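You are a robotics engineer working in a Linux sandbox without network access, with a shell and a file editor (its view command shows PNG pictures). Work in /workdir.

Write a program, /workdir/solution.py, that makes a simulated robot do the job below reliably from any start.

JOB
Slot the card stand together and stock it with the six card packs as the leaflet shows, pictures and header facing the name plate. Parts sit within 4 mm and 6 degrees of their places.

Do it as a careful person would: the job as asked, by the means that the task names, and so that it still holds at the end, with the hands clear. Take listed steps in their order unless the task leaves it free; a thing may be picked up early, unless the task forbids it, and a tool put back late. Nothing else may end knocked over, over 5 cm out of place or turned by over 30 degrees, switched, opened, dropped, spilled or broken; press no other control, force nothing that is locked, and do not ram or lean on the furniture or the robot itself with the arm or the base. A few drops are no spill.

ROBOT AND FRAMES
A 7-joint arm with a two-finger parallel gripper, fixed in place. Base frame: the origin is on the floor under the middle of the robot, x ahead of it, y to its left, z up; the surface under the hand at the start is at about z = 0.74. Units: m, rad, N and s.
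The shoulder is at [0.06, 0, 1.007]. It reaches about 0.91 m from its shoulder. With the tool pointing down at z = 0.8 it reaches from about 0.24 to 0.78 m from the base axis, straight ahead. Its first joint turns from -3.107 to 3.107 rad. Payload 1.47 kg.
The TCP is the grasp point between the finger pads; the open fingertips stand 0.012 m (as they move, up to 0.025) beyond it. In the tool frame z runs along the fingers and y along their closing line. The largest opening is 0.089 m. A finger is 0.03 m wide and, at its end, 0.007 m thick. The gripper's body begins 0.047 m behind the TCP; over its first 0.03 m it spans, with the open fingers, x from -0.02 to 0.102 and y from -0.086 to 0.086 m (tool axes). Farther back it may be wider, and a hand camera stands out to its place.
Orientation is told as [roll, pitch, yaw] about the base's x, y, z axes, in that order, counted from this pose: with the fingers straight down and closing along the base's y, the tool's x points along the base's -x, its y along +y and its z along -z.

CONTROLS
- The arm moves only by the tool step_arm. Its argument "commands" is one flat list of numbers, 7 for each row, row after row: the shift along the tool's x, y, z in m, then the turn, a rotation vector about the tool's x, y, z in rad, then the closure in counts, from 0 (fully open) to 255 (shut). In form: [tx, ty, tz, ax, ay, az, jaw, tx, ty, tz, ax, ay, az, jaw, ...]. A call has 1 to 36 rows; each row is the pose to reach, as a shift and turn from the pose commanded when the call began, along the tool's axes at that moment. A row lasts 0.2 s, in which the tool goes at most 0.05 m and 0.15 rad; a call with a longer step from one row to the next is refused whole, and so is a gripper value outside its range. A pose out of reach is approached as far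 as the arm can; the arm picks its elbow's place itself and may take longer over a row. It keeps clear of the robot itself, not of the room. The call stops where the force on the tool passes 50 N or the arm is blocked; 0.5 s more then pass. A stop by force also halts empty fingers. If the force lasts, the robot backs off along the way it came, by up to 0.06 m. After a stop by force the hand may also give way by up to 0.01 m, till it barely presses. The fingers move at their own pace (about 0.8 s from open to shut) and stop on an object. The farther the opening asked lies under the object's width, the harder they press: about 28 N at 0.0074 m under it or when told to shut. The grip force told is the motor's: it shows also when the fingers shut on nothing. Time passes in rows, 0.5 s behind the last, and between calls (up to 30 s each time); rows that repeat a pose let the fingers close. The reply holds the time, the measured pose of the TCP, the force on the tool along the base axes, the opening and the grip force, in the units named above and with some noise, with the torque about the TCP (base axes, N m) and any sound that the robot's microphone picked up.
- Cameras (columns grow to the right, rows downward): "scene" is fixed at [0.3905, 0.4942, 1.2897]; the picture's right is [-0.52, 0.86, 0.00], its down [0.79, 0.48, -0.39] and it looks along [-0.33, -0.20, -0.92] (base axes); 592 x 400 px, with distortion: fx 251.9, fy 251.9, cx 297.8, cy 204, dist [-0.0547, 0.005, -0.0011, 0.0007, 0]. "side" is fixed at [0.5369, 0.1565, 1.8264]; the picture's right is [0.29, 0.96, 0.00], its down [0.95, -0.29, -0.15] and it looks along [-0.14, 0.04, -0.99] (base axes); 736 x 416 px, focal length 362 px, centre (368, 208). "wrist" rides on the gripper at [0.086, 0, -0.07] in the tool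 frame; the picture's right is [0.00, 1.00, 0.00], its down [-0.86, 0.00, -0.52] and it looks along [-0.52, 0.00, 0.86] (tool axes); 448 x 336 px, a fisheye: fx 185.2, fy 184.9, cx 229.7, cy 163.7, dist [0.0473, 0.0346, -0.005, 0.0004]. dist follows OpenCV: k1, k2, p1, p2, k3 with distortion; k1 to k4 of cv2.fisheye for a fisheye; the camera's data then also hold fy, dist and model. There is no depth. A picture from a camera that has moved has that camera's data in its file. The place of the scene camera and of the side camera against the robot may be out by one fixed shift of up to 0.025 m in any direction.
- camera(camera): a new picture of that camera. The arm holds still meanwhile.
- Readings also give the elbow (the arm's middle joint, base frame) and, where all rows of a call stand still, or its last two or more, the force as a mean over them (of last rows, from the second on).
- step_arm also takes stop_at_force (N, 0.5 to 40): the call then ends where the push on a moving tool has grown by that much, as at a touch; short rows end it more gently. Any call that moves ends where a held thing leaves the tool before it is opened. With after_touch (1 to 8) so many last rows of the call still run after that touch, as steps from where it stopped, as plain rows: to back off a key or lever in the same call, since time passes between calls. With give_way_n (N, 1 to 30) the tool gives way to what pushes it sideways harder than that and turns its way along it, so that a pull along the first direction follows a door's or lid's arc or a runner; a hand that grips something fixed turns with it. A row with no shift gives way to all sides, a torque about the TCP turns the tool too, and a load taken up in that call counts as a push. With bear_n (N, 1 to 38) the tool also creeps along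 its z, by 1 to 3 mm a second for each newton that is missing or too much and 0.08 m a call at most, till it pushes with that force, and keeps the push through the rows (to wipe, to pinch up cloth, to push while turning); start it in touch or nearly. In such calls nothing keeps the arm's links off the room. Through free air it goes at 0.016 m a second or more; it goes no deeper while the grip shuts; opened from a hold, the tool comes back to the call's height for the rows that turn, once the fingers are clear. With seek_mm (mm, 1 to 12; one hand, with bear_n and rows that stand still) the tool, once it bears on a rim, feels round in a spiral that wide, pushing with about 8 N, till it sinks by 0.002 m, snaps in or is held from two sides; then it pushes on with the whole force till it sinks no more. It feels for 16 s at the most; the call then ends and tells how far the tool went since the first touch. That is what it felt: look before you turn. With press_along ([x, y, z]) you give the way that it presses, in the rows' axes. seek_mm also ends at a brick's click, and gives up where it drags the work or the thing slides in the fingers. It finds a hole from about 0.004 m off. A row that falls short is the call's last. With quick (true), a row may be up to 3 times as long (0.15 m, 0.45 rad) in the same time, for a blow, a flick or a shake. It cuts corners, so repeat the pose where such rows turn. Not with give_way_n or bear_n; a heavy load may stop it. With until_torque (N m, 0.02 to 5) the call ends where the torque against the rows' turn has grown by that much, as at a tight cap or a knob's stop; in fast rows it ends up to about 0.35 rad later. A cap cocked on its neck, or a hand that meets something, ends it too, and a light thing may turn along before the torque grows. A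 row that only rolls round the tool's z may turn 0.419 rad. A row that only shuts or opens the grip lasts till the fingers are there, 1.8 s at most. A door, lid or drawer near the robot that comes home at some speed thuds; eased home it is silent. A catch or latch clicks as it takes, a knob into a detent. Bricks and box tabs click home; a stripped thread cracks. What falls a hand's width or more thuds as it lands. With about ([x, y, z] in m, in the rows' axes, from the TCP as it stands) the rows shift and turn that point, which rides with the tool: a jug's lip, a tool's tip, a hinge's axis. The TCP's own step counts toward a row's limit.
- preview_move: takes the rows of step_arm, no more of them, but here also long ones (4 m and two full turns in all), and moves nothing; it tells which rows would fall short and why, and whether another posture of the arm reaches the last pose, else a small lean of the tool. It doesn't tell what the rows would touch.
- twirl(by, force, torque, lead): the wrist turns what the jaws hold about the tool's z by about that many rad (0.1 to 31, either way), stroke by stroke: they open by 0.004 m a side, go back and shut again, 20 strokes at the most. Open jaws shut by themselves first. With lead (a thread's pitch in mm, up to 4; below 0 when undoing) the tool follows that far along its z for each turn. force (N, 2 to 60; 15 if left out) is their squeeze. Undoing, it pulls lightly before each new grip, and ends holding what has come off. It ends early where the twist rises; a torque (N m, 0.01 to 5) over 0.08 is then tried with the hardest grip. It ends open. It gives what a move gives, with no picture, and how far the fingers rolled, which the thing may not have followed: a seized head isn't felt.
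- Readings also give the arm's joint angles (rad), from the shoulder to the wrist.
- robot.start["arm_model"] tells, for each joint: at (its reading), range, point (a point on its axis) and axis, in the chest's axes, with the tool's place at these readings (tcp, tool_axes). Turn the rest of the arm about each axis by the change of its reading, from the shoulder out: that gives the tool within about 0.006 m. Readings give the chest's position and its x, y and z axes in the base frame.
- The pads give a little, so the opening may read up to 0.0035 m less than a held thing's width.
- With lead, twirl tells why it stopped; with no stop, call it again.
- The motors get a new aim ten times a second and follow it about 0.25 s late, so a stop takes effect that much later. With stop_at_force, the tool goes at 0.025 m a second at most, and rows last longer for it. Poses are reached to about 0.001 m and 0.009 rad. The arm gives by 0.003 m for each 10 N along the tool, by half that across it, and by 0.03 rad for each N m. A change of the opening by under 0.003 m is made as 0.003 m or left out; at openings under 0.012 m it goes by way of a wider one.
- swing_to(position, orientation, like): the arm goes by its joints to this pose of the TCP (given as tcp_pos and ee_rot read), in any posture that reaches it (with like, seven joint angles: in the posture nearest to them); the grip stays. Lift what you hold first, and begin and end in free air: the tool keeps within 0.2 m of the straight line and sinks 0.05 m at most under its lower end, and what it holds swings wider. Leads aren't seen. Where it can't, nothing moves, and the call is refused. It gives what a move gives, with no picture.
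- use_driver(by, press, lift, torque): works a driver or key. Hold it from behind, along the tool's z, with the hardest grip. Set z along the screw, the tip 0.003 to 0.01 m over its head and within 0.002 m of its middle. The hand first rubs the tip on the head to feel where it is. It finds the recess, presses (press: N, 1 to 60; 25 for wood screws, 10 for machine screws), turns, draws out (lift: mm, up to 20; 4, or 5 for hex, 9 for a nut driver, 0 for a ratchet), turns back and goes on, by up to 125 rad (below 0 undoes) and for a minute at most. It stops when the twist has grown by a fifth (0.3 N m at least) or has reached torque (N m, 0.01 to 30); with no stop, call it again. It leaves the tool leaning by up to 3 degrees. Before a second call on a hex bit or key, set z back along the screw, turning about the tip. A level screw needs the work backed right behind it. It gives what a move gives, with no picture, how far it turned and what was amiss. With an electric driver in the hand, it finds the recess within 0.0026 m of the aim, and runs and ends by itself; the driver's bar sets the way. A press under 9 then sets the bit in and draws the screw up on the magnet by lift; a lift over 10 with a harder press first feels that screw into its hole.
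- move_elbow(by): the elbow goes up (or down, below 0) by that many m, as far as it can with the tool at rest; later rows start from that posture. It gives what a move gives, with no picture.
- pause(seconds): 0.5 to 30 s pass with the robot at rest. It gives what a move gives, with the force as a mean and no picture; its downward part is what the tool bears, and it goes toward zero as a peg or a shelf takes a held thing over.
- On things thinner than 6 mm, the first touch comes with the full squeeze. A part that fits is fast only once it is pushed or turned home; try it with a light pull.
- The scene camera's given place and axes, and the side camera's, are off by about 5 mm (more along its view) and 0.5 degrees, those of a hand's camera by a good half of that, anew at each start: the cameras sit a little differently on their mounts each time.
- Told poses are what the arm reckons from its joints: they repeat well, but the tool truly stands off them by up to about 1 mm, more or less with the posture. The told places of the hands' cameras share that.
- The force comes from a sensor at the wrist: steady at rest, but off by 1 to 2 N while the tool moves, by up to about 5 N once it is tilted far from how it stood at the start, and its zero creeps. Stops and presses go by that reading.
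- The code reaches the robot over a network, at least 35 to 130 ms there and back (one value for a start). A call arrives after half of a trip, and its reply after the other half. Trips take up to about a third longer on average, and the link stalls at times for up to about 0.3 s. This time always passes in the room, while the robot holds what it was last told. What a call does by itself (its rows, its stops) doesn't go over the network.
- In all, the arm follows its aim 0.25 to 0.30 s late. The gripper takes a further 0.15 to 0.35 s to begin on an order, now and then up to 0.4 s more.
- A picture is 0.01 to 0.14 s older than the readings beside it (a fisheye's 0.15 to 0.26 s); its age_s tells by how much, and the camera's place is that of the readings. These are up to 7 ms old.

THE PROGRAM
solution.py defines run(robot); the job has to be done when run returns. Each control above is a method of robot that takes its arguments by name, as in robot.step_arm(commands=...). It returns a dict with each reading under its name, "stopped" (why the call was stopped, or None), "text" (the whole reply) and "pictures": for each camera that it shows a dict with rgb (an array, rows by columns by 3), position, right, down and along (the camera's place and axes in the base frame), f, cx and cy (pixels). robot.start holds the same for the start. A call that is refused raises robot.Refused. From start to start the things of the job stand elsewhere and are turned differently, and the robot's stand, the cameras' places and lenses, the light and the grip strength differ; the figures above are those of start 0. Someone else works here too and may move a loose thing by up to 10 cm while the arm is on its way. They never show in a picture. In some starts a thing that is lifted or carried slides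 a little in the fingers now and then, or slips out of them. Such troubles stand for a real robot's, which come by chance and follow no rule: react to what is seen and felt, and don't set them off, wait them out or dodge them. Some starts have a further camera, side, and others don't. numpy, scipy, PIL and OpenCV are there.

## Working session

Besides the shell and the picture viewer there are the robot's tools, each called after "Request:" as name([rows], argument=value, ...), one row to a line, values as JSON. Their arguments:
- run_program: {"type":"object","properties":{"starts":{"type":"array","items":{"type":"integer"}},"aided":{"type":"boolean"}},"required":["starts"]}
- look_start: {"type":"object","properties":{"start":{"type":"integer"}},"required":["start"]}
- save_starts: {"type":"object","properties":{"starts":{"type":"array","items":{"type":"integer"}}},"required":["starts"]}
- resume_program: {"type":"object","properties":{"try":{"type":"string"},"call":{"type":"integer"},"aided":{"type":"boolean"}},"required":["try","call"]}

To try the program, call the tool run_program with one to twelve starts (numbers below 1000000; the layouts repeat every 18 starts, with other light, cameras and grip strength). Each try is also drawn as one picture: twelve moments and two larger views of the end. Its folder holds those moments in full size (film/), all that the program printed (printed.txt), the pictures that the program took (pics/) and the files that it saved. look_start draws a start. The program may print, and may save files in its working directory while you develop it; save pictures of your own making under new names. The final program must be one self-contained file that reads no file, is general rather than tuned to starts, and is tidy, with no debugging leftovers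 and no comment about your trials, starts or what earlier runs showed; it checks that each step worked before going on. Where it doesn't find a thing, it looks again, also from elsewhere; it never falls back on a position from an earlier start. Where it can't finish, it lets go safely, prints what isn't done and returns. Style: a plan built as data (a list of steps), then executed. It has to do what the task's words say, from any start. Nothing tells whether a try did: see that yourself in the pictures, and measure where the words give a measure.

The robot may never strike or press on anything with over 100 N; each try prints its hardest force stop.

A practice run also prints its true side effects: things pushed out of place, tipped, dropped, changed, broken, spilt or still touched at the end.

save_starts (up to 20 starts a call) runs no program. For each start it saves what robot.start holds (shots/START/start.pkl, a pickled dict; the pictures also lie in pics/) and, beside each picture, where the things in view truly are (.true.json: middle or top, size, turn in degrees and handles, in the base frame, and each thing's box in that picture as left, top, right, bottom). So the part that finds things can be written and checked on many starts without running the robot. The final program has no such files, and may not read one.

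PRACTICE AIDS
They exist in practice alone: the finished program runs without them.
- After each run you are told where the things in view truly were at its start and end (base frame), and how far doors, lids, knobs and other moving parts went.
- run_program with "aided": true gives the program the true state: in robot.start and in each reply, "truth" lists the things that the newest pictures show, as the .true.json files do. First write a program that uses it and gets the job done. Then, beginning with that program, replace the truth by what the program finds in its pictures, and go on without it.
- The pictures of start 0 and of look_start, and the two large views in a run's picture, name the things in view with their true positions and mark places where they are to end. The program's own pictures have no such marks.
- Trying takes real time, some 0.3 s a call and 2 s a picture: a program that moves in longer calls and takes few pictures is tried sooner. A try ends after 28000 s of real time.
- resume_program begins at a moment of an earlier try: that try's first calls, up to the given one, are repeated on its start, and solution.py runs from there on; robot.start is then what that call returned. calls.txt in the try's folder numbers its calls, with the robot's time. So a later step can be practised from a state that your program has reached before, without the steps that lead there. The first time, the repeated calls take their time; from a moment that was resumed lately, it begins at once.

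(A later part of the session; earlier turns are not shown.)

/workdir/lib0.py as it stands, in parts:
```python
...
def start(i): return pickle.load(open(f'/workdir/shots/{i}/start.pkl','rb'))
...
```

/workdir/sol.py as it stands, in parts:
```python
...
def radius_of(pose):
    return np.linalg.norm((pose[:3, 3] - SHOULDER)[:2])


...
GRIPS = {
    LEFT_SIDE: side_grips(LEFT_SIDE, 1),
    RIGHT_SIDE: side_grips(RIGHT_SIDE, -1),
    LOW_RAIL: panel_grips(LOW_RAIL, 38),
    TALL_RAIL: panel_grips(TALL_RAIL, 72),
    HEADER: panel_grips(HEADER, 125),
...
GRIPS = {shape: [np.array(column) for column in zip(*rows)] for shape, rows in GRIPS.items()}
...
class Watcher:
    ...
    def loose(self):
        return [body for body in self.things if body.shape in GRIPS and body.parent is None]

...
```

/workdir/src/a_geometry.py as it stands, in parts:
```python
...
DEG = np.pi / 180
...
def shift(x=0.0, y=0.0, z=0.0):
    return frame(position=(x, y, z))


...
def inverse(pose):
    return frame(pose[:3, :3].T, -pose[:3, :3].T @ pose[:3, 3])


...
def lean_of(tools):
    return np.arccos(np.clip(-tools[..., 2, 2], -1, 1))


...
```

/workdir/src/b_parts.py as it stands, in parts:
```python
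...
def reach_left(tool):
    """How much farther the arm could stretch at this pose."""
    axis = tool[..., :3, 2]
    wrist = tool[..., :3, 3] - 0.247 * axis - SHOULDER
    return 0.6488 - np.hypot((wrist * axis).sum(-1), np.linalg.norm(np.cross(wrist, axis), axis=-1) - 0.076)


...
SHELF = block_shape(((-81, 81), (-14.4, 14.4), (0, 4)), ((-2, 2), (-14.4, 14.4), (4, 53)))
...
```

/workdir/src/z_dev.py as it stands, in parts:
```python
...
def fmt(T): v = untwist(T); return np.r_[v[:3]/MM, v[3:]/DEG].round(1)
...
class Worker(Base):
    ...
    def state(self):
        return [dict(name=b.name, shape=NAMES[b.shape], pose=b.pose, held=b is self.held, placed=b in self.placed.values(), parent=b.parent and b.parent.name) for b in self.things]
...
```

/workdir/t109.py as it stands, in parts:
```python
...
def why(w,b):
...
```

```bash
cd /workdir && ls runs/074_start259 runs/074_start259/* | head -20; cut -c1-220 runs/074_start259/detail.txt | head -50; cat data.py; cat t99.py; cat t109.py
```

```text
runs/074_start259/calls.txt
runs/074_start259/detail.txt
runs/074_start259/film.png
runs/074_start259/log.pkl
runs/074_start259/printed.txt
runs/074_start259/solution.py

runs/074_start259:
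calls.txt
detail.txt
film.png
log.pkl
printed.txt
solution.py
  >> 2.0 [] None
  find rack True 7 0.94/1396 2s [291.5 389.8 746.   -0.    0.  -46.6] sound 0.95
  find plinth True 7 0.98/580 1s [485.5 252.4 764.    0.   -0.  -41.6] sound 0.95
adjust 10 #11 0.7 0.2 -9.5 0.0 0.0 0.3 rack:0.98 low :0.96 tall:0.89 tall:0.93 left:0.94 righ:0.93 head:0.97 plin:1.00
  find strawberry pack True 10 0.93/453 2s [634.4  14.2 784.5  78.5 161.7   0.3] sound 0.90
  find strawberry pack True 10 0.95/278 2s [864.6  62.5 784.1   0.2  -0.2   6.1] sound 0.89
  find sunflower pack True 10 0.90/435 2s [697.4  65.8 784.8 -65.4 167.5  -0.5] sound 0.88
  find sunflower pack True 10 0.99/514 2s [ 676.8  144.3  784.7 -170.5  -57.5    0.2] sound 0.96
  find rose pack True 10 0.96/311 2s [741.6 -53.8 785.   -0.8  -0.4  55.1] sound 0.91
  find rose pack True 10 0.97/190 2s [685.7 -97.3 784.4  -0.6  -0.5 123.4] sound 0.89
  find shelf True 10 0.98/427 3s [604.5 380.  747.1  -0.   -0.   91.5] sound 0.95
  find shelf True 10 0.95/319 3s [780.7 164.2 747.3  -0.4   0.1 -46.7] sound 0.90
  find shelf True 10 0.96/193 3s [911.  186.9 747.4  -0.6  -0.6  86.7] sound 0.88
adjust 10 #11 0.6 -0.0 -9.4 0.0 0.0 0.3 rack:0.97 low :0.96 tall:0.89 tall:0.93 left:0.94 righ:0.93 head:0.97 plin:1.00 stra:0.97 stra:0.96 sunf:0.97 sunf:0.99 rose:0.97 rose:0.97 shel:0.98 shel:0.95 shel:0.96
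** move shelf aside w4 lean 45>45
11 t83 take shelf 0.24/85 d[0.5 -1.9 0.0 -0.0 0.0 0.6] hand[1.5 -0.9 2.2] 
** lose shelf
** t83 #12 TROUBLE the shelf is not where it was None z0.841
   at ['attempt', 'gather', 'advance', 'shift_part', 'shift_part', 'take', 'confirm']
  feel False 0.0 -0.2 -0.1 -0.1 -0.1 -0.1 | 1.0 -1.0 0.3
adjust 3 #15 0.6 -0.0 -9.4 0.0 0.0 0.3 rack:0.97 low :0.89 tall:0.87 tall:0.83 left:0.64 righ:0.89 head:0.83 plin:0.99 stra:0.99 stra:0.98 sunf:0.97 sunf:0.96 rose:0.97 rose:0.96 shel:0.94 shel:0.97
  find shelf True 3 0.95/80 1s [967.3 238.9 746.    0.8  -0.4 -94.2] sound 0.77
adjust 3 #15 0.6 -0.0 -9.4 0.0 0.0 0.3 rack:0.97 low :0.89 tall:0.84 tall:0.83 left:0.67 righ:0.89 head:0.83 plin:0.99 stra:0.99 stra:0.98 sunf:0.97 sunf:0.96 rose:0.96 rose:0.96 shel:0.96 shel:0.97 shel:0.94
move left side final w5 lean 0>0
15 t128 take left side 0.86/109 d[-0.2 0.0 0.1 -0.2 0.3 -0.4] hand[0.4 -0.2 0.4] plinth:0.48,shelf:0.06
** lose shelf
** t128 #16 TROUBLE the shelf is not where it was None z0.913
   at ['attempt', 'install', 'advance', 'shift_part', 'shift_part', 'take', 'confirm']
  feel False 0.1 -0.9 -0.4 -0.1 -0.0 -0.1 | 0.0 0.2 -0.1
adjust 3 #19 0.6 -0.0 -9.4 0.0 0.0 0.3 rack:0.93 low :0.83 tall:0.96 tall:0.96 left:0.87 righ:0.96 head:0.95 plin:1.00 stra:0.96 stra:0.98 sunf:0.98 sunf:0.99 rose:0.93 rose:0.91 shel:0.95 shel:0.89
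  find shelf True 3 0.98/261 1s [604.3 379.8 746.2  -0.1   0.2  91.4] sound 0.91
adjust 3 #19 0.6 -0.0 -9.4 0.0 0.0 0.3 rack:0.93 low :0.83 tall:0.96 tall:0.96 left:0.86 righ:0.96 head:0.95 plin:1.00 stra:0.97 stra:0.98 sunf:0.98 sunf:0.99 rose:0.94 rose:0.91 shel:0.96 shel:0.89 shel:0.98
move left side final w5 lean 0>0
19 t156 take left side 0.93/93 d[0.5 -0.1 0.1 -0.0 -0.0 -0.0] hand[-1.6 0.3 0.3] 
  feel False 0.1 0.0 0.7 0.2 -0.2 0.2 | -0.2 -0.1 0.0
20 t161 take left side 0.88/110 d[0.1 0.0 0.4 0.0 0.1 -0.1] hand[-1.9 -0.1 0.6] 
  feel False 0.0 0.5 -0.1 0.2 -0.2 0.1 | 0.1 0.1 -0.2
21 t169 measure_load left side 0.94/111 d[0.1 0.3 0.6 -0.2 -0.0 -0.0] hand[-1.0 -1.1 0.6] 
  >> 172.4 ["stopped in row 7: the force on the tool changed by as much as was asked; the commanded pose now lies on the row's line, as far along as the tool got"] stopped in row 7: the force on the tool changed by as mu
  feel True -0.2 0.4 -7.2 0.0 0.1 -0.0 | 0.1 0.2 0.5
22 t176 put left side 0.92/90 d[0.2 -0.1 0.1 -0.0 0.2 0.1] hand[-0.9 -0.9 0.2] 
move right side final w5 lean 0>0
23 t181 take right side 0.94/157 d[0.3 0.2 0.0 -0.2 -0.2 0.2] hand[1.2 0.0 -0.3] 
  feel False 0.2 -0.2 0.5 -0.1 0.1 0.1 | -0.1 -0.1 0.3
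24 t186 take right side 0.94/104 d[0.1 -0.2 -0.2 0.1 -0.2 0.0] hand[1.1 -0.1 1.1] 
  feel False 0.2 -0.1 -0.9 -0.2 0.1 0.1 | -0.1 0.2 -0.5
25 t202 measure_load right side 0.84/104 d[-0.2 -0.0 0.1 0.0 0.1 -0.3] hand[-0.1 0.2 0.7] 
  feel True -0.3 -0.3 -6.3 -0.1 0.0 0.0 | -0.1 0.6 0.5
26 t209 put right side 0.95/152 d[-0.2 -0.0 1.0 0.1 -0.1 -0.4] hand[-0.0 0.0 0.4] 
move low rail final w5 lean 1>0
from dev import *
import os
def logs():
    out=[]
    for f in sorted(glob.glob('/workdir/runs/0*/log.pkl')):
        n=os.path.basename(os.path.dirname(f))
        if int(n[:3])>=14: out.append(n)
    return out
def log(n): return pickle.load(open(f'/workdir/runs/{n}/log.pkl','rb'))
def survey_of(n):
    L=[l for l in log(n)[:35] if l["tag"]=="survey" and "after" in l]; return L
from t34 import *
from data import log
import sol
def rb(T):
    s=(T[:3,3]-SHOULDER)*(1,1,0); return np.linalg.norm(s)-.35*unit(s)@T[:3,2]
L=log('058_start55'); print([round(l['width'],4) for l in L[33:42]])
def state(l):
    w=Worker.__new__(Worker); st=l.get('after') or l['before']; w.things=[Body(s['name'],getattr(sol,s['shape']),s['pose'].copy()) for s in st]
    w.bench=w.things[0]; w.rack,w.plinth=(next(b for b in w.things if b.name==k) for k in ('rack','plinth')); w.placed={}; w.failed=[]; w.unreached=[]; w.doubted=[]
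    for s,b in zip(st,w.things):
        if s['parent']=='rack': b.put(b.pose,w.rack)
    for f in FITTINGS:
        for s,b in zip(st,w.things):
            if s['placed'] and b.name==f.part and w.in_place(f,b,.01,.2): w.placed[f]=b; b.put(b.pose,w.plinth)
    return w
if __name__=='__main__':
    w=state(L[0])
    for hop in range(6):
        m=next(filter(None,w.moves(FITTINGS[4])),None)
        if m is None: print('FAIL'); break
        if m[0].__name__!='push':
            T=m[3].tools[m[2]]; print('take rb',rb(m[1].pose@GRIPS[m[1].shape][0][m[2]]),'goal',to_polar(T),'rb',rb(T),'wrist',np.linalg.norm((arm_links(T)[0][0][:3,3]-SHOULDER)), arm_links(T)[0][0][:3,3]-SHOULDER)
        out=[]; fin=enact(w,m,out); print(out)
        if fin: break
from t99 import *
import collections
def why(w,b):
    s=w.start(b); c=collections.Counter(); near=[]
    for g in range(len(s.tools)):
        if not np.isfinite(s.guess[g]): continue
        tool,width=s.tools[g],GRIPS[b.shape][1][g]; hand=hand_boxes(opening(width))
        if s.itself.gap(tool,hand_boxes(opening(width,True)))<1.5*MM: c['self']+=1; continue
        poses=[tool,*line(tool,tool@STAND_OFF,.016),*(shift(*o)@tool for o in s.way)]
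        gaps={o.name+str(id(o))[-4:]:min(Room([o]).gap(p,hand,.008) for p in poses) for o in s.room.bodies if o.shape is BENCH or apart(o.pose,b.pose)[0]<.45}
        worst=min(gaps,key=gaps.get); arm=min(s.room.arm_gap(tool),s.room.arm_gap(tool@STAND_OFF))
        c[worst if gaps[worst]<1.5*MM else 'arm' if arm<.003 else 'ok']+=1
        near.append((round(min(gaps[worst],arm)*1e3,1),worst,g,round(width*1e3),round(lean_of(tool)/DEG),round(s.guess[g],1)))
    print(c); print(sorted(near)[::-1][:14])
if __name__=='__main__':
  for n,k,nm in (('066_start216',151,'strawberry pack'),('066_start219',54,'shelf')):
    w=state(log(n)[k]); b=[b for b in w.loose() if b.name==nm][0]; why(w,b)
```

```bash
cd /workdir && grep -n "TROUBLE\|^\*\*\|^move" runs/074_start259/detail.txt | cut -c1-160 | sed -n 1,60p; tail -5 runs/074_start259/printed.txt | cut -c1-600; cat dev.py | head -30; sed -n 1,40p t34.py
```

```text
15:** move shelf aside w4 lean 45>45
17:** lose shelf
18:** t83 #12 TROUBLE the shelf is not where it was None z0.841
24:move left side final w5 lean 0>0
26:** lose shelf
27:** t128 #16 TROUBLE the shelf is not where it was None z0.913
33:move left side final w5 lean 0>0
42:move right side final w5 lean 0>0
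50:move low rail final w5 lean 1>0
58:move tall rail final w5 lean 0>0
66:move tall rail final w5 lean 1>0
74:move header final w5 lean 10>10
82:move shelf final w4 lean 15>15
93:move shelf final w4 lean 0>0
104:** lose shelf
105:** t410 #53 TROUBLE no shelf can be taken None z0.912
111:** t458 #56 TROUBLE no shelf can be taken None z0.960
116:** t505 #59 TROUBLE no shelf can be taken None z0.960
121:** t552 #62 TROUBLE no shelf can be taken None z0.960
126:** t598 #65 TROUBLE no shelf can be taken None z0.960
131:** t644 #68 TROUBLE no shelf can be taken None z0.959
136:** t691 #71 TROUBLE no shelf can be taken None z0.960
Stopped at: install shelf, because no shelf can be taken.
Not in place: shelf, rose pack, rose pack, sunflower pack, sunflower pack, strawberry pack, strawberry pack
move shelf aside w4 lean 45>45; lose shelf; t83 #12 TROUBLE the shelf is not where it was None z0.841; lose shelf; t128 #16 TROUBLE the shelf is not where it was None z0.913; lose shelf; t410 #53 TROUBLE no shelf can be taken None z0.912; t458 #56 TROUBLE no shelf can be taken None z0.960; t505 #59 TROUBLE no shelf can be taken None z0.960; t552 #62 TROUBLE no shelf can be taken None z0.960; t598 #65 TROUBLE no shelf can be taken None z0.960; t644 #68 TROUBLE no shelf can be taken None z0.959; t691 #71 TROUBLE no shelf can be taken None z0.960 | worst 1.4
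import glob,sys,types,pickle,json
def source(): return ''.join(open(f).read() for f in sorted(glob.glob('/workdir/src/[a-y]_*.py')))
open('/workdir/sol.py','w').write(source())
from sol import *
from lib0 import save,rect,start,truth
np.set_printoptions(suppress=True,precision=3,linewidth=200)
def load(run,name='log.pkl'): return pickle.load(open(glob.glob(f'/workdir/runs/{run}_*')[0]+'/'+name,'rb'))
def pic_of(l,mount=None): return Picture(l['pic'],mount or Body('m',None,CAMERA),l['width'])
def asdict(p): return dict(rgb=np.sqrt(p.rgb*255).astype(np.uint8),position=p.pose[:3,3],right=p.pose[:3,0],down=p.pose[:3,1],along=p.pose[:3,2],f=p.focal[0],fy=p.focal[1],cx=p.centre[0],cy=p.centre[1],dist=p.dist,model='fisheye' if p.fisheye else 'radial')
def fmt(T): v=untwist(T); return np.r_[v[:3]/MM,v[3:]/DEG].round(2)
def overlay(p,bodies,others=(),s=3,crop=None):
    im=p.rgb/np.percentile(p.rgb,99.5); im=(np.clip(im,0,1)**0.35*255).astype(np.uint8); im=cv2.resize(im,None,fx=s,fy=s,interpolation=cv2.INTER_CUBIC)
    for b in bodies:
        i,px,n=clear_edges(p,b,[*bodies,*others])
        if not len(i): continue
        o,st=nearest_edges(edge_profiles(p,px,n,1.75))
        for q,oo,ss in zip(px,o,st):
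            cv2.circle(im,tuple((((q+.5)*s-.5)*16).astype(int)),14,(0,255,0) if abs(oo)<1 and ss>2.5*p.grain else (255,0,0),-1,cv2.LINE_AA,4)
    if crop is not None: im=im[crop[1]*s:crop[3]*s,crop[0]*s:crop[2]*s]
    return im[::-1,::-1]
def grid(ims,nc):
    h=max(i.shape[0] for i in ims); w=max(i.shape[1] for i in ims)
    ims=[np.pad(i,((0,h-i.shape[0]),(0,w-i.shape[1]),(0,0))) for i in ims]
    while len(ims)%nc: ims.append(ims[0]*0)
    return np.vstack([np.hstack(ims[i:i+nc]) for i in range(0,len(ims),nc)])
def true_pose(t):
    """pose of the shape frame from a truth entry (upright things)"""
    n=t['name']; c=np.array(t['centre']); yaw=t['yaw']*DEG
    if 'plinth' in n: return PLINTH,flat(c[0],c[1],t['foot_top_z'][1],yaw)
    if 'shelf' in n: return SHELF,flat(c[0],c[1],t['foot_top_z'][0],yaw)
# planner dry run for dropped parts
from t3 import world
from dev import *
import time
print({k:len(v[0]) for k,v in zip('l r low tall head shelf pack'.split(),GRIPS.values())})
def setup(i,upto):
    w=Worker.__new__(Worker); w.things,_=world(i); w.bench,_,w.rack=w.things[:3]; w.plinth=[b for b in w.things if b.name=='plinth'][0]; w.placed={}; w.failed=[]; w.unreached=[]; w.doubted=[]
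    for st in FITTINGS[:upto]:
        b=[b for b in w.things if b.name==st.part and b not in w.placed.values()][0]; b.put(w.place(st),w.plinth); w.placed[st]=b
    return w
def enact(w,m,out):
    f,b,*a=m; L=lambda T:int(lean_of(T)/DEG+.5)
    if f.__name__=='push':
        first,last=a; d=(last-first)[:3,3]; pr=False; b.put(shift(*d-.008*unit(d)*(not pr))@b.pose); out.append(f'PUSH {pr} {d.round(2)} lean {L(first)} at {first[:3,3].round(3)}'); return
    g,goal,fin=a
    out.append(f"{b.name[:3]} w{GRIPS[b.shape][1][g]*1000:.0f} {L(b.pose@GRIPS[b.shape][0][g])}>{L(goal.tools[g])}"+('' if fin else f' to {fmt(inverse(w.bench.pose)@goal.pose)[:2].round()}'))
    b.put(goal.pose,w.plinth if fin else None)
    if fin: w.placed[fin]=b
    return fin
def solve(w,st):
    out=[]
    for hop in range(10):
        m=next(filter(None,w.moves(st)),None)
        if m is None: return out+['FAIL']
        if enact(w,m,out): return out
    return out+['LOOP']
def gathered(w):
    out=[]
    def advance(*moves):
        for m in filter(None,itertools.chain(*moves)): enact(w,m,out); return True
    w.advance=advance; w.gather(); return out
if __name__=='__main__':
  rng=np.random.default_rng(int(sys.argv[1]))
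  for j,k in enumerate(eval(sys.argv[2])):
    i=rng.integers(18); w=setup(i,k); st=FITTINGS[k]; b=[b for b in w.things if b.name==st.part and b not in w.placed.values()][0]
    room=w.room(b)
    for _ in range(1000):
        t=rng.random(); c=t*w.plinth.pose[:3,3]+(1-t)*b.pose[:3,3]+rng.normal(size=3)*.06
        lie=LIES[b.shape][rng.integers(1,3)]
        if b.shape is SHELF and rng.random()<.5: lie=turn(Y,147*DEG)
```

```bash
cd /workdir && cat src/a_geometry.py src/b_parts.py
```

```text
"""Slots the card stand together and stocks it with the six card packs.

The hand's camera finds every part by fitting its known shape to the pictures. PLAN lists the steps in the leaflet's
order. For each one a Worker picks a grip and a free way, measures the part in the fingers against the stand, lowers it
by feel and checks where it ended. After any trouble it looks again and plans anew from what it sees.
"""
import contextlib
import functools
import itertools
from collections import namedtuple

import cv2
import numpy as np
from scipy.ndimage import distance_transform_edt
from scipy.spatial.transform import Rotation

MM = 0.001
DEG = np.pi / 180
X, Y, Z = np.eye(3)


class Trouble(Exception):
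    """Something did not go as it should."""


# Pictures that make no sense can also upset the arithmetic.
TROUBLES = Trouble, ArithmeticError, LookupError, ValueError


# ---------------------------------------------------------------- poses

def frame(rotation=np.eye(3), position=(0, 0, 0)):
    pose = np.eye(4)
    pose[:3, :3], pose[:3, 3] = rotation, position
    return pose


def shift(x=0.0, y=0.0, z=0.0):
    return frame(position=(x, y, z))


def turn(axis, angle):
    return frame(Rotation.from_rotvec(np.multiply(axis, angle)).as_matrix())


def flat(x, y, z, yaw):
    return shift(x, y, z) @ turn(Z, yaw)


def twist(step):
    return frame(Rotation.from_rotvec(step[3:]).as_matrix(), step[:3])


def untwist(pose):
    return np.r_[pose[:3, 3], Rotation.from_matrix(pose[:3, :3]).as_rotvec()]


def inverse(pose):
    return frame(pose[:3, :3].T, -pose[:3, :3].T @ pose[:3, 3])


def apply(pose, points):
    return np.asarray(points) @ pose[:3, :3].T + pose[:3, 3]


def dot(a, b):
    return np.einsum("...j,...j", a, b)


def unit(vectors):
    return vectors / (np.linalg.norm(vectors, axis=-1, keepdims=True) + 1e-12)


def yaw_of(pose):
    return np.arctan2(pose[1, 0], pose[0, 0])


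def lean_of(tools):
    return np.arccos(np.clip(-tools[..., 2, 2], -1, 1))


def wrap(angle):
    return (angle + np.pi) % (2 * np.pi) - np.pi


def apart(a, b):
    """Distance and angle between two poses."""
    step = untwist(inverse(a) @ b)
    return np.linalg.norm(step[:3]), np.linalg.norm(step[3:])


# ---------------------------------------------------------------- shapes

EDGE_SPACING = 1.25 * MM


def box(x, y, z):
    """A box from its spans in mm, as its middle and half size in m."""
    spans = np.array([x, y, z], float) * MM
    return np.array([spans.mean(1), np.ptp(spans, axis=1) / 2])


def within(boxes, points):
    return (np.abs(points[:, None] - boxes[:, 0]) < boxes[:, 1]).all(2).any(1)


def lowest(pose, boxes):
    return (apply(pose, boxes[:, 0])[:, 2] - boxes[:, 1] @ np.abs(pose[2, :3])).min()


def oblong(u, v):
    return [(u[0], v[0]), (u[1], v[0]), (u[1], v[1]), (u[0], v[1])]


def prism(outline, axis, span, only=None):
    """Edges of an anticlockwise outline (mm) drawn out along an axis.

    An edge is its two ends and, for each of its faces, the normal and the way across.
    """
    w, u, v = np.roll(np.eye(3), -axis, axis=0)
    ring = [(a * u + b * v) * MM for a, b in outline]
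    low, high = (w * s * MM for s in span)
    edges = []
    for k, here in enumerate(ring):
        before, after = ring[k - 1], ring[(k + 1) % len(ring)]
        out, last = unit(np.cross(after - here, w)), unit(np.cross(here - before, w))
        depth = -out * min(np.ptp(np.array(ring) @ out), 0.03)
        edges.append((here + high, after + high, w, depth, out, low - high))
        edges.append((here + low, after + low, -w, depth, out, high - low))
        if np.cross(last, out) @ w > 0.5:
            edges.append((here + low, here + high, last, before - here, out, after - here))
    return [e for e in edges if only is None or only((e[0] + e[1]) / 2 / MM)]


def mark(outline, axis, level, facing):
    """Edges of an outline drawn on a face."""
    edges = prism(outline, axis, (level, level))
    normal = np.eye(3)[axis] * facing
    return [(a, b, normal, across, normal, -unit(across)) for a, b, n, across, _, _ in edges if n[axis] > 0.5]


class Shape:
    """A thing's edges, as points to look for in pictures, and the boxes that it fills."""

    def __init__(self, edges, boxes):
        self.boxes = np.array(boxes)
        rows, order = [], []
        for a, b, *faces in edges:
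            half = max(0, int((np.linalg.norm(b - a) / 2 - 1.2 * MM) / EDGE_SPACING))
            ticks, tangent = range(-half, half + 1), unit(b - a)
            order += ticks
            rows += [[(a + b) / 2 + tangent * k * EDGE_SPACING, tangent, *faces] for k in ticks]
        rows = np.array(rows).reshape(-1, 6, 3)
        self.points, self.tangents, self.order = rows[:, 0], rows[:, 1], np.array(order, int)
        self.normals, self.across = rows[:, [2, 4]], rows[:, [3, 5]]


class Body:
    """A thing with a pose, which may ride on another."""

    def __init__(self, name, shape, pose, parent=None):
        self.name, self.shape, self.local, self.parent = name, shape, pose, parent

    @property
    def pose(self):
        return self.local if self.parent is None else self.parent.pose @ self.local

    def put(self, pose, parent=None):
        self.parent = parent
        self.local = pose if parent is None else inverse(parent.pose) @ pose

    def chain(self):
        return [self] + (self.parent.chain() if self.parent else [])

# ---------------------------------------------------------------- the robot

SHOULDER = np.array([0.06, 0.0, 1.007])
DOWN = frame(np.diag([-1.0, 1.0, -1.0]))
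CAMERA = shift(0.0863, 0, -0.0687) @ turn(Y, -31.18 * DEG) @ turn(Z, 90 * DEG)
FULL_OPENING = 0.0889


def fingertip(width):
    """How far the fingertips stand beyond the TCP at an opening."""
    return np.sqrt(0.055 ** 2 - (width / 2 - 0.009) ** 2) - 0.0299


@functools.lru_cache(maxsize=64)
def hand_boxes(width):
    """The hand in the tool frame: each finger from its pad up, then body and wrist, and last the camera."""
    half, tip = width / 2 / MM, fingertip(width) / MM
    boxes = []
    for side in (1, -1):
        for wide, y, z in ((15.5, (0, 7), (39, 0)), (9, (7, 13.5), (39, 9.5)), (15.5, (0, 18), (52, 38)),
                           (13, (0, 35), (72, 51))):
            boxes.append(box((-wide, wide), (side * (half + y[0]), side * (half + y[1])), (tip - z[0], tip - z[1])))
        boxes.append(box((-8, 8), (side * 30, side * (52 + 0.78 * half)), (-85, -33 - 0.3 * half)))
    return np.array(boxes + [box((-27, 27), (-52, 52), (-90, -45)), box((-36, 36), (-52, 52), (-150, -90)),
                             box((-58, -30), (-22, 22), (-123, -81)), box((-52, 52), (-52, 52), (-290, -150)),
                             box((70, 113), (-14, 14), (-102, -62)), box((30, 80), (-7, 7), (-135, -88))])


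def reach_left(tool):
    """How much farther the arm could stretch at this pose."""
    axis = tool[..., :3, 2]
    wrist = tool[..., :3, 3] - 0.247 * axis - SHOULDER
    return 0.6488 - np.hypot((wrist * axis).sum(-1), np.linalg.norm(np.cross(wrist, axis), axis=-1) - 0.076)


WRIST_BOXES = np.array([box((-62, 125), (-70, 70), (-60, 55))])
FOREARM_BOXES = np.array([box((-330, 0), (-65, 65), (-62, 62))])
UPPER_ARM, FOREARM = 0.2977, 0.3512


def posture(tools):
    """With the elbow up: the wrist from the shoulder, the way from it across to the tool's axis, and the forearm."""
    axis = tools[..., :3, 2]
    top = tools[..., :3, 3] - 0.247 * axis - SHOULDER
    outward = top
    for _ in range(3):
        across = unit(outward - axis * dot(outward, axis)[..., None])
        wrist = top - 0.076 * across
        span, along = np.linalg.norm(wrist, axis=-1, keepdims=True), unit(wrist)
        bend = np.arccos(np.minimum(1, (FOREARM ** 2 + span ** 2 - UPPER_ARM ** 2) / (2 * FOREARM * span)))
        below = unit(along * along[..., 2:] - Z)
        forearm, outward = (along * np.cos(a) + below * np.sin(a) for a in (bend, bend + 0.22))
    return wrist, across, forearm


def wrist_turn(tools):
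    """How far the last joint is from the middle of its range. In the arm's own plane the wrist only bends."""
    wrist, across, _ = posture(tools)
    axis, sideways = tools[..., :3, 2], unit(np.cross(Z, wrist))
    across = np.where(np.abs(dot(axis, sideways))[..., None] < 0.07, np.cross(axis, sideways), across)
    return np.arctan2(dot(across, tools[..., :3, 1]), dot(across, tools[..., :3, 0]))


def arm_links(tool):
    """Pose and boxes of the wrist and of the forearm."""
    wrist, across, forearm = posture(tool)
    axis, sideways = tool[:3, 2], unit(np.cross(Z, wrist))
    return [(frame(np.array([across, np.cross(axis, across), axis]).T, SHOULDER + wrist), WRIST_BOXES),
            (frame(np.array([forearm, sideways, np.cross(forearm, sideways)]).T, SHOULDER + wrist), FOREARM_BOXES)]


# ---------------------------------------------------------------- the kit (mm)

TABLE, MAT = 0.740, 0.746
PLY = (-2.5, 2.5)
SLOT_ROWS = (-52.5, -17.5, 17.5, 52.5)
STEP_TOPS = (42, 76, 110, 144)


def notch(middle, mouth, floor):
    """A slot with a chamfered mouth, as it is met going anticlockwise round a panel."""
    way = np.sign(floor - mouth)
    half = [(4.7, mouth), (3.2, mouth + 3 * way), (3.2, floor)]
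    return [(middle - way * w, v) for w, v in half] + [(middle + way * w, v) for w, v in half[::-1]]


def side_shape(inward):
    outline = [(-65, 11.5), (-55, 11.5), (-55, 0), (55, 0), (55, 11.5), (65, 11.5)]
    boxes, edges = [box(PLY, (-55, 55), (0, 12))], []
    for row, top in zip(SLOT_ROWS[::-1], STEP_TOPS[::-1]):
        outline += [(min(row + 13.1, 65), top), *notch(row, top, top - 16), (max(row - 12.4, -65), top)]
        boxes.append(box(PLY, (row - 12.4, 65), (max(top - 34, 11.5), top)))
        if top > STEP_TOPS[0]:
            boxes.append(box(PLY, (row - 17, row), (top - 34, top - 17)))
            ledge = sorted((2.5 * inward, 9.5 * inward)), (row - 28.5, row - 6.5), (top - 64, top - 59)
            boxes.append(box(*ledge))
            edges += prism(oblong(*ledge[:2]), 2, ledge[2], lambda at: abs(at[0]) > 4 and at[2] > top - 60)
    return Shape(edges + prism(outline, 0, PLY), boxes)


def panel_shape(height, depth, arch=0):
    top = [(80 * np.cos(a), height + arch * np.sin(a)) for a in np.linspace(0, np.pi, 15)] if arch else []
    outline = [(-98, 0), *notch(-85, 0, depth), *notch(85, 0, depth), (98, 0), (98, height), *top, (-98, height)]
    boxes = [box((-98, 98), PLY, (0, height))]
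    boxes += [box((-x, x), PLY, (height, z - 0.3)) for x, z in top[1:7]]
    return Shape(prism([(z, x) for x, z in outline[::-1]], 1, PLY), boxes)


def block_shape(*blocks, marks=(), only=None):
    edges = [edge for x, y, z in blocks for edge in prism(oblong(x, y), 2, z, only)]
    return Shape(edges + list(marks), [box(*block) for block in blocks])


PLINTH = block_shape(((-105, 105), (-75, 75), (-18, 0)), only=lambda at: at[2] > -5 and at[1] > -70,
                     marks=[edge for x in (-85, 85) for edge in mark(oblong((x - 3.2, x + 3.2), (-56, 56)), 2, 0, 1)])
LEFT_SIDE, RIGHT_SIDE = side_shape(1), side_shape(-1)
LOW_RAIL, TALL_RAIL, HEADER = panel_shape(38, 12.5), panel_shape(72, 46.5), panel_shape(100, 46.5, arch=25)
SHELF = block_shape(((-81, 81), (-14.4, 14.4), (0, 4)), ((-2, 2), (-14.4, 14.4), (4, 53)))
PACK = block_shape(((-38, 38), (-10, 10), (-38, 38)), marks=mark(oblong((-30.5, 30.5), (-30.5, 30.5)), 1, -10, -1))
FRONT = PACK.normals[..., 1] < -0.5
PACK.across[FRONT] = 7.5 * MM * unit(PACK.across[FRONT])
RACK = block_shape(((-60, 60), (-14, 264), (0, 18)), only=lambda at: at[2] > 10)
LEAFLET = block_shape(((-211, 211), (0, 303), (-4, 0)))

SHAPES = {"left side": LEFT_SIDE, "right side": RIGHT_SIDE, "low rail": LOW_RAIL, "tall rail": TALL_RAIL,
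          "header": HEADER, "shelf": SHELF, "rose pack": PACK, "sunflower pack": PACK, "strawberry pack": PACK}

FIXTURES = PLINTH, RACK
PLYWOOD = LEFT_SIDE, RIGHT_SIDE, LOW_RAIL, TALL_RAIL, SHELF
QUARTERS = [turn(Y, k * 90 * DEG) for k in range(4)]
HALF_TURN = turn(Z, np.pi)
FLIPS = np.eye(4), HALF_TURN

# How a thing may be found on a level face.
LIES = {shape: [np.eye(4), *(turn(axis, angle * DEG) for axis in axes for angle in (-90, 90))] for shape, axes in (
    (PLINTH, ()), (RACK, ()), (PACK, [X]), (SHELF, [X]), (LOW_RAIL, [X]), (TALL_RAIL, [X]), (HEADER, [X]),
    (LEFT_SIDE, [Y]), (RIGHT_SIDE, [Y]))}

# How a part may be set down on the mat, best first.
RESTS = {shape: LIES[shape][1:] for shape in (LEFT_SIDE, RIGHT_SIDE, LOW_RAIL, TALL_RAIL, HEADER)}
RESTS.update({SHELF: LIES[SHELF] + [turn(Y, angle * DEG) for angle in (-148.2, 148.2)],
              PACK: LIES[PACK] + QUARTERS[1:]})
RESTS = {shape: [shift(*-apply(lie, shape.points.mean(0))[:2], -lowest(lie, shape.boxes)) @ lie for lie in lies]
         for shape, lies in RESTS.items()}

# How a panel can stand in a slot of the rack.
STANCES = {shape: [np.eye(4), *(shift(z=0.098) @ QUARTERS[k] @ shift(z=-height / 2) for k in (1, 3))]
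           for shape, height in ((LOW_RAIL, 0.038), (TALL_RAIL, 0.072), (HEADER, 0.1))}
STANCES.update({shape: [turn(Z, -90 * DEG), turn(Z, -90 * DEG) @ shift(z=0.065) @ turn(X, -90 * DEG) @ shift(z=-0.072)]
                for shape in (LEFT_SIDE, RIGHT_SIDE)})

# The panels as they are packed, in the frame of the rack, whose origin lies on the mat under the first slot.
RACK_SLOTS = [(name, flat(0, y * MM, 0.006, yaw * DEG)) for name, y, yaw in (
    ("low rail", 0, 0), ("tall rail", 45, 0), ("tall rail", 90, 0),
    ("left side", 140, -90), ("right side", 195, -90), ("header", 250, 0))]

# The bench, in a frame on the middle of the mat: mat, table and the bounds of the working space.
BENCH = block_shape(((-389, 389), (-284, 284), (-6, 0)), ((-670, 620), (-300, 590), (-50, -6)),
                    ((650, 700), (-900, 900), (0, 900)), only=lambda at: at[2] > -1 and at[0] < 400)
MAT_SIZE = 2 * BENCH.boxes[0, 1, :2]
LEAFLET_PLACE = shift(0, 0.0843, 0.0036) @ turn(X, 60 * DEG)
```

```bash
cd /workdir && cat > t130.py <<'E'
from t109 import *
L=log('074_start259'); w=state(L[15])
for b in w.loose(): print(b.name, fmt(b.pose), round(radius_of(b.pose),3))
b=max((b for b in w.loose() if b.name=='shelf'),key=lambda b:radius_of(b.pose))
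why(w,b)
s=w.start(b); rl=reach_left(s.tools); ok=(lean_of(s.tools)<80*DEG)&(s.tools[:,2,0]>-0.6)
for g in np.argsort(-np.where(ok,rl,-1))[:15]:
    T=s.tools[g]; print(g, round(rl[g]*1e3,1), round(reach_left(shift(z=.03)@T)*1e3,1), round(lean_of(T)/DEG), GRIPS[SHELF][1][g], GRIPS[SHELF][2][g].round(1), fmt(inverse(b.pose)@T)[:3], T[2,0].round(2))
print(fmt(inverse(w.bench.pose)@b.pose))
E
python3 t130.py 2>&1 | tail -32
```

```text
{'l': 982, 'r': 982, 'low': 998, 'tall': 1046, 'head': 838, 'shelf': 1766, 'pack': 2704}
Traceback (most recent call last):
  File "/workdir/t130.py", line 1, in <module>
    from t109 import *
  File "/workdir/t109.py", line 1, in <module>
    from t99 import *
  File "/workdir/t99.py", line 6, in <module>
    L=log('058_start55'); print([round(l['width'],4) for l in L[33:42]])
  File "/workdir/data.py", line 9, in log
    def log(n): return pickle.load(open(f'/workdir/runs/{n}/log.pkl','rb'))
                                   ~~~~^^^^^^^^^^^^^^^^^^^^^^^^^^^^^^^^^^^
FileNotFoundError: [Errno 2] No such file or directory: '/workdir/runs/058_start55/log.pkl'
```

```bash
cd /workdir && sed -i "/058_start55/d" t99.py && python3 t130.py 2>&1 | tail -32; ls runs/*/log.pkl | wc -l; du -sh runs; df -h /workdir | tail -1
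```

```text
{'l': 982, 'r': 982, 'low': 998, 'tall': 1046, 'head': 838, 'shelf': 1766, 'pack': 2704}
strawberry pack [633.46  14.05 783.95  -0.09  -0.01 -52.03] 0.574
strawberry pack [864.46  62.44 783.77  -0.07  -0.19   6.6 ] 0.807
sunflower pack [696.93  65.67 784.18  -0.2    0.01  42.66] 0.64
sunflower pack [ 676.41  144.41  784.06   -0.03    0.01 -142.71] 0.633
rose pack [741.1  -54.32 784.1   -0.23   0.02  54.89] 0.683
rose pack [685.11 -97.8  784.07  -0.19  -0.01 123.94] 0.633
shelf [604.17 380.96 746.42   0.01  -0.    91.47] 0.664
shelf [780.8  164.13 746.51   0.07  -0.02 -46.59] 0.739
shelf [967.35 239.09 746.02   0.02   0.   -94.53] 0.938
Counter()
[]
440 -34.6 -29.4 62 0.004 2.0 [  0.   -23.87  52.1 ] 0.88
441 -36.1 -31.1 62 0.004 1.9 [ -0.   -21.05  57.4 ] 0.88
442 -37.7 -33.0 62 0.004 1.8 [  0.   -18.24  62.7 ] 0.88
404 -38.6 -34.5 55 0.004 2.1 [ -0.   -23.8   55.02] 0.82
444 -39.1 -33.8 62 0.004 1.8 [ -0.   -19.45  49.75] 0.88
443 -39.4 -34.8 62 0.004 2.7 [ -0.   -15.42  67.99] 0.88
496 -39.7 -34.4 60 0.004 2.1 [  0.   -21.35  42.33] 0.87
445 -40.6 -35.5 62 0.004 1.6 [ -0.   -16.64  55.05] 0.88
405 -41.0 -37.1 55 0.004 1.9 [  0.   -20.36  59.93] 0.82
446 -42.2 -37.4 62 0.004 1.5 [  0.   -13.82  60.35] 0.88
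408 -42.8 -38.6 55 0.004 1.8 [ -0.   -19.7   52.15] 0.82
406 -43.4 -39.7 55 0.004 1.9 [  0.   -16.92  64.85] 0.82
447 -43.8 -39.2 62 0.004 2.2 [ -0.   -11.    65.65] 0.88
448 -44.4 -39.1 62 0.004 1.6 [  0.   -14.16  46.94] 0.88
409 -45.2 -41.1 55 0.004 1.6 [ -0.   -16.26  57.06] 0.82
[323.76 153.56   0.02   0.02   0.01 -47.87]
89
2.6G	runs
/dev/vda        252G  4.3G   77G   6% /
```

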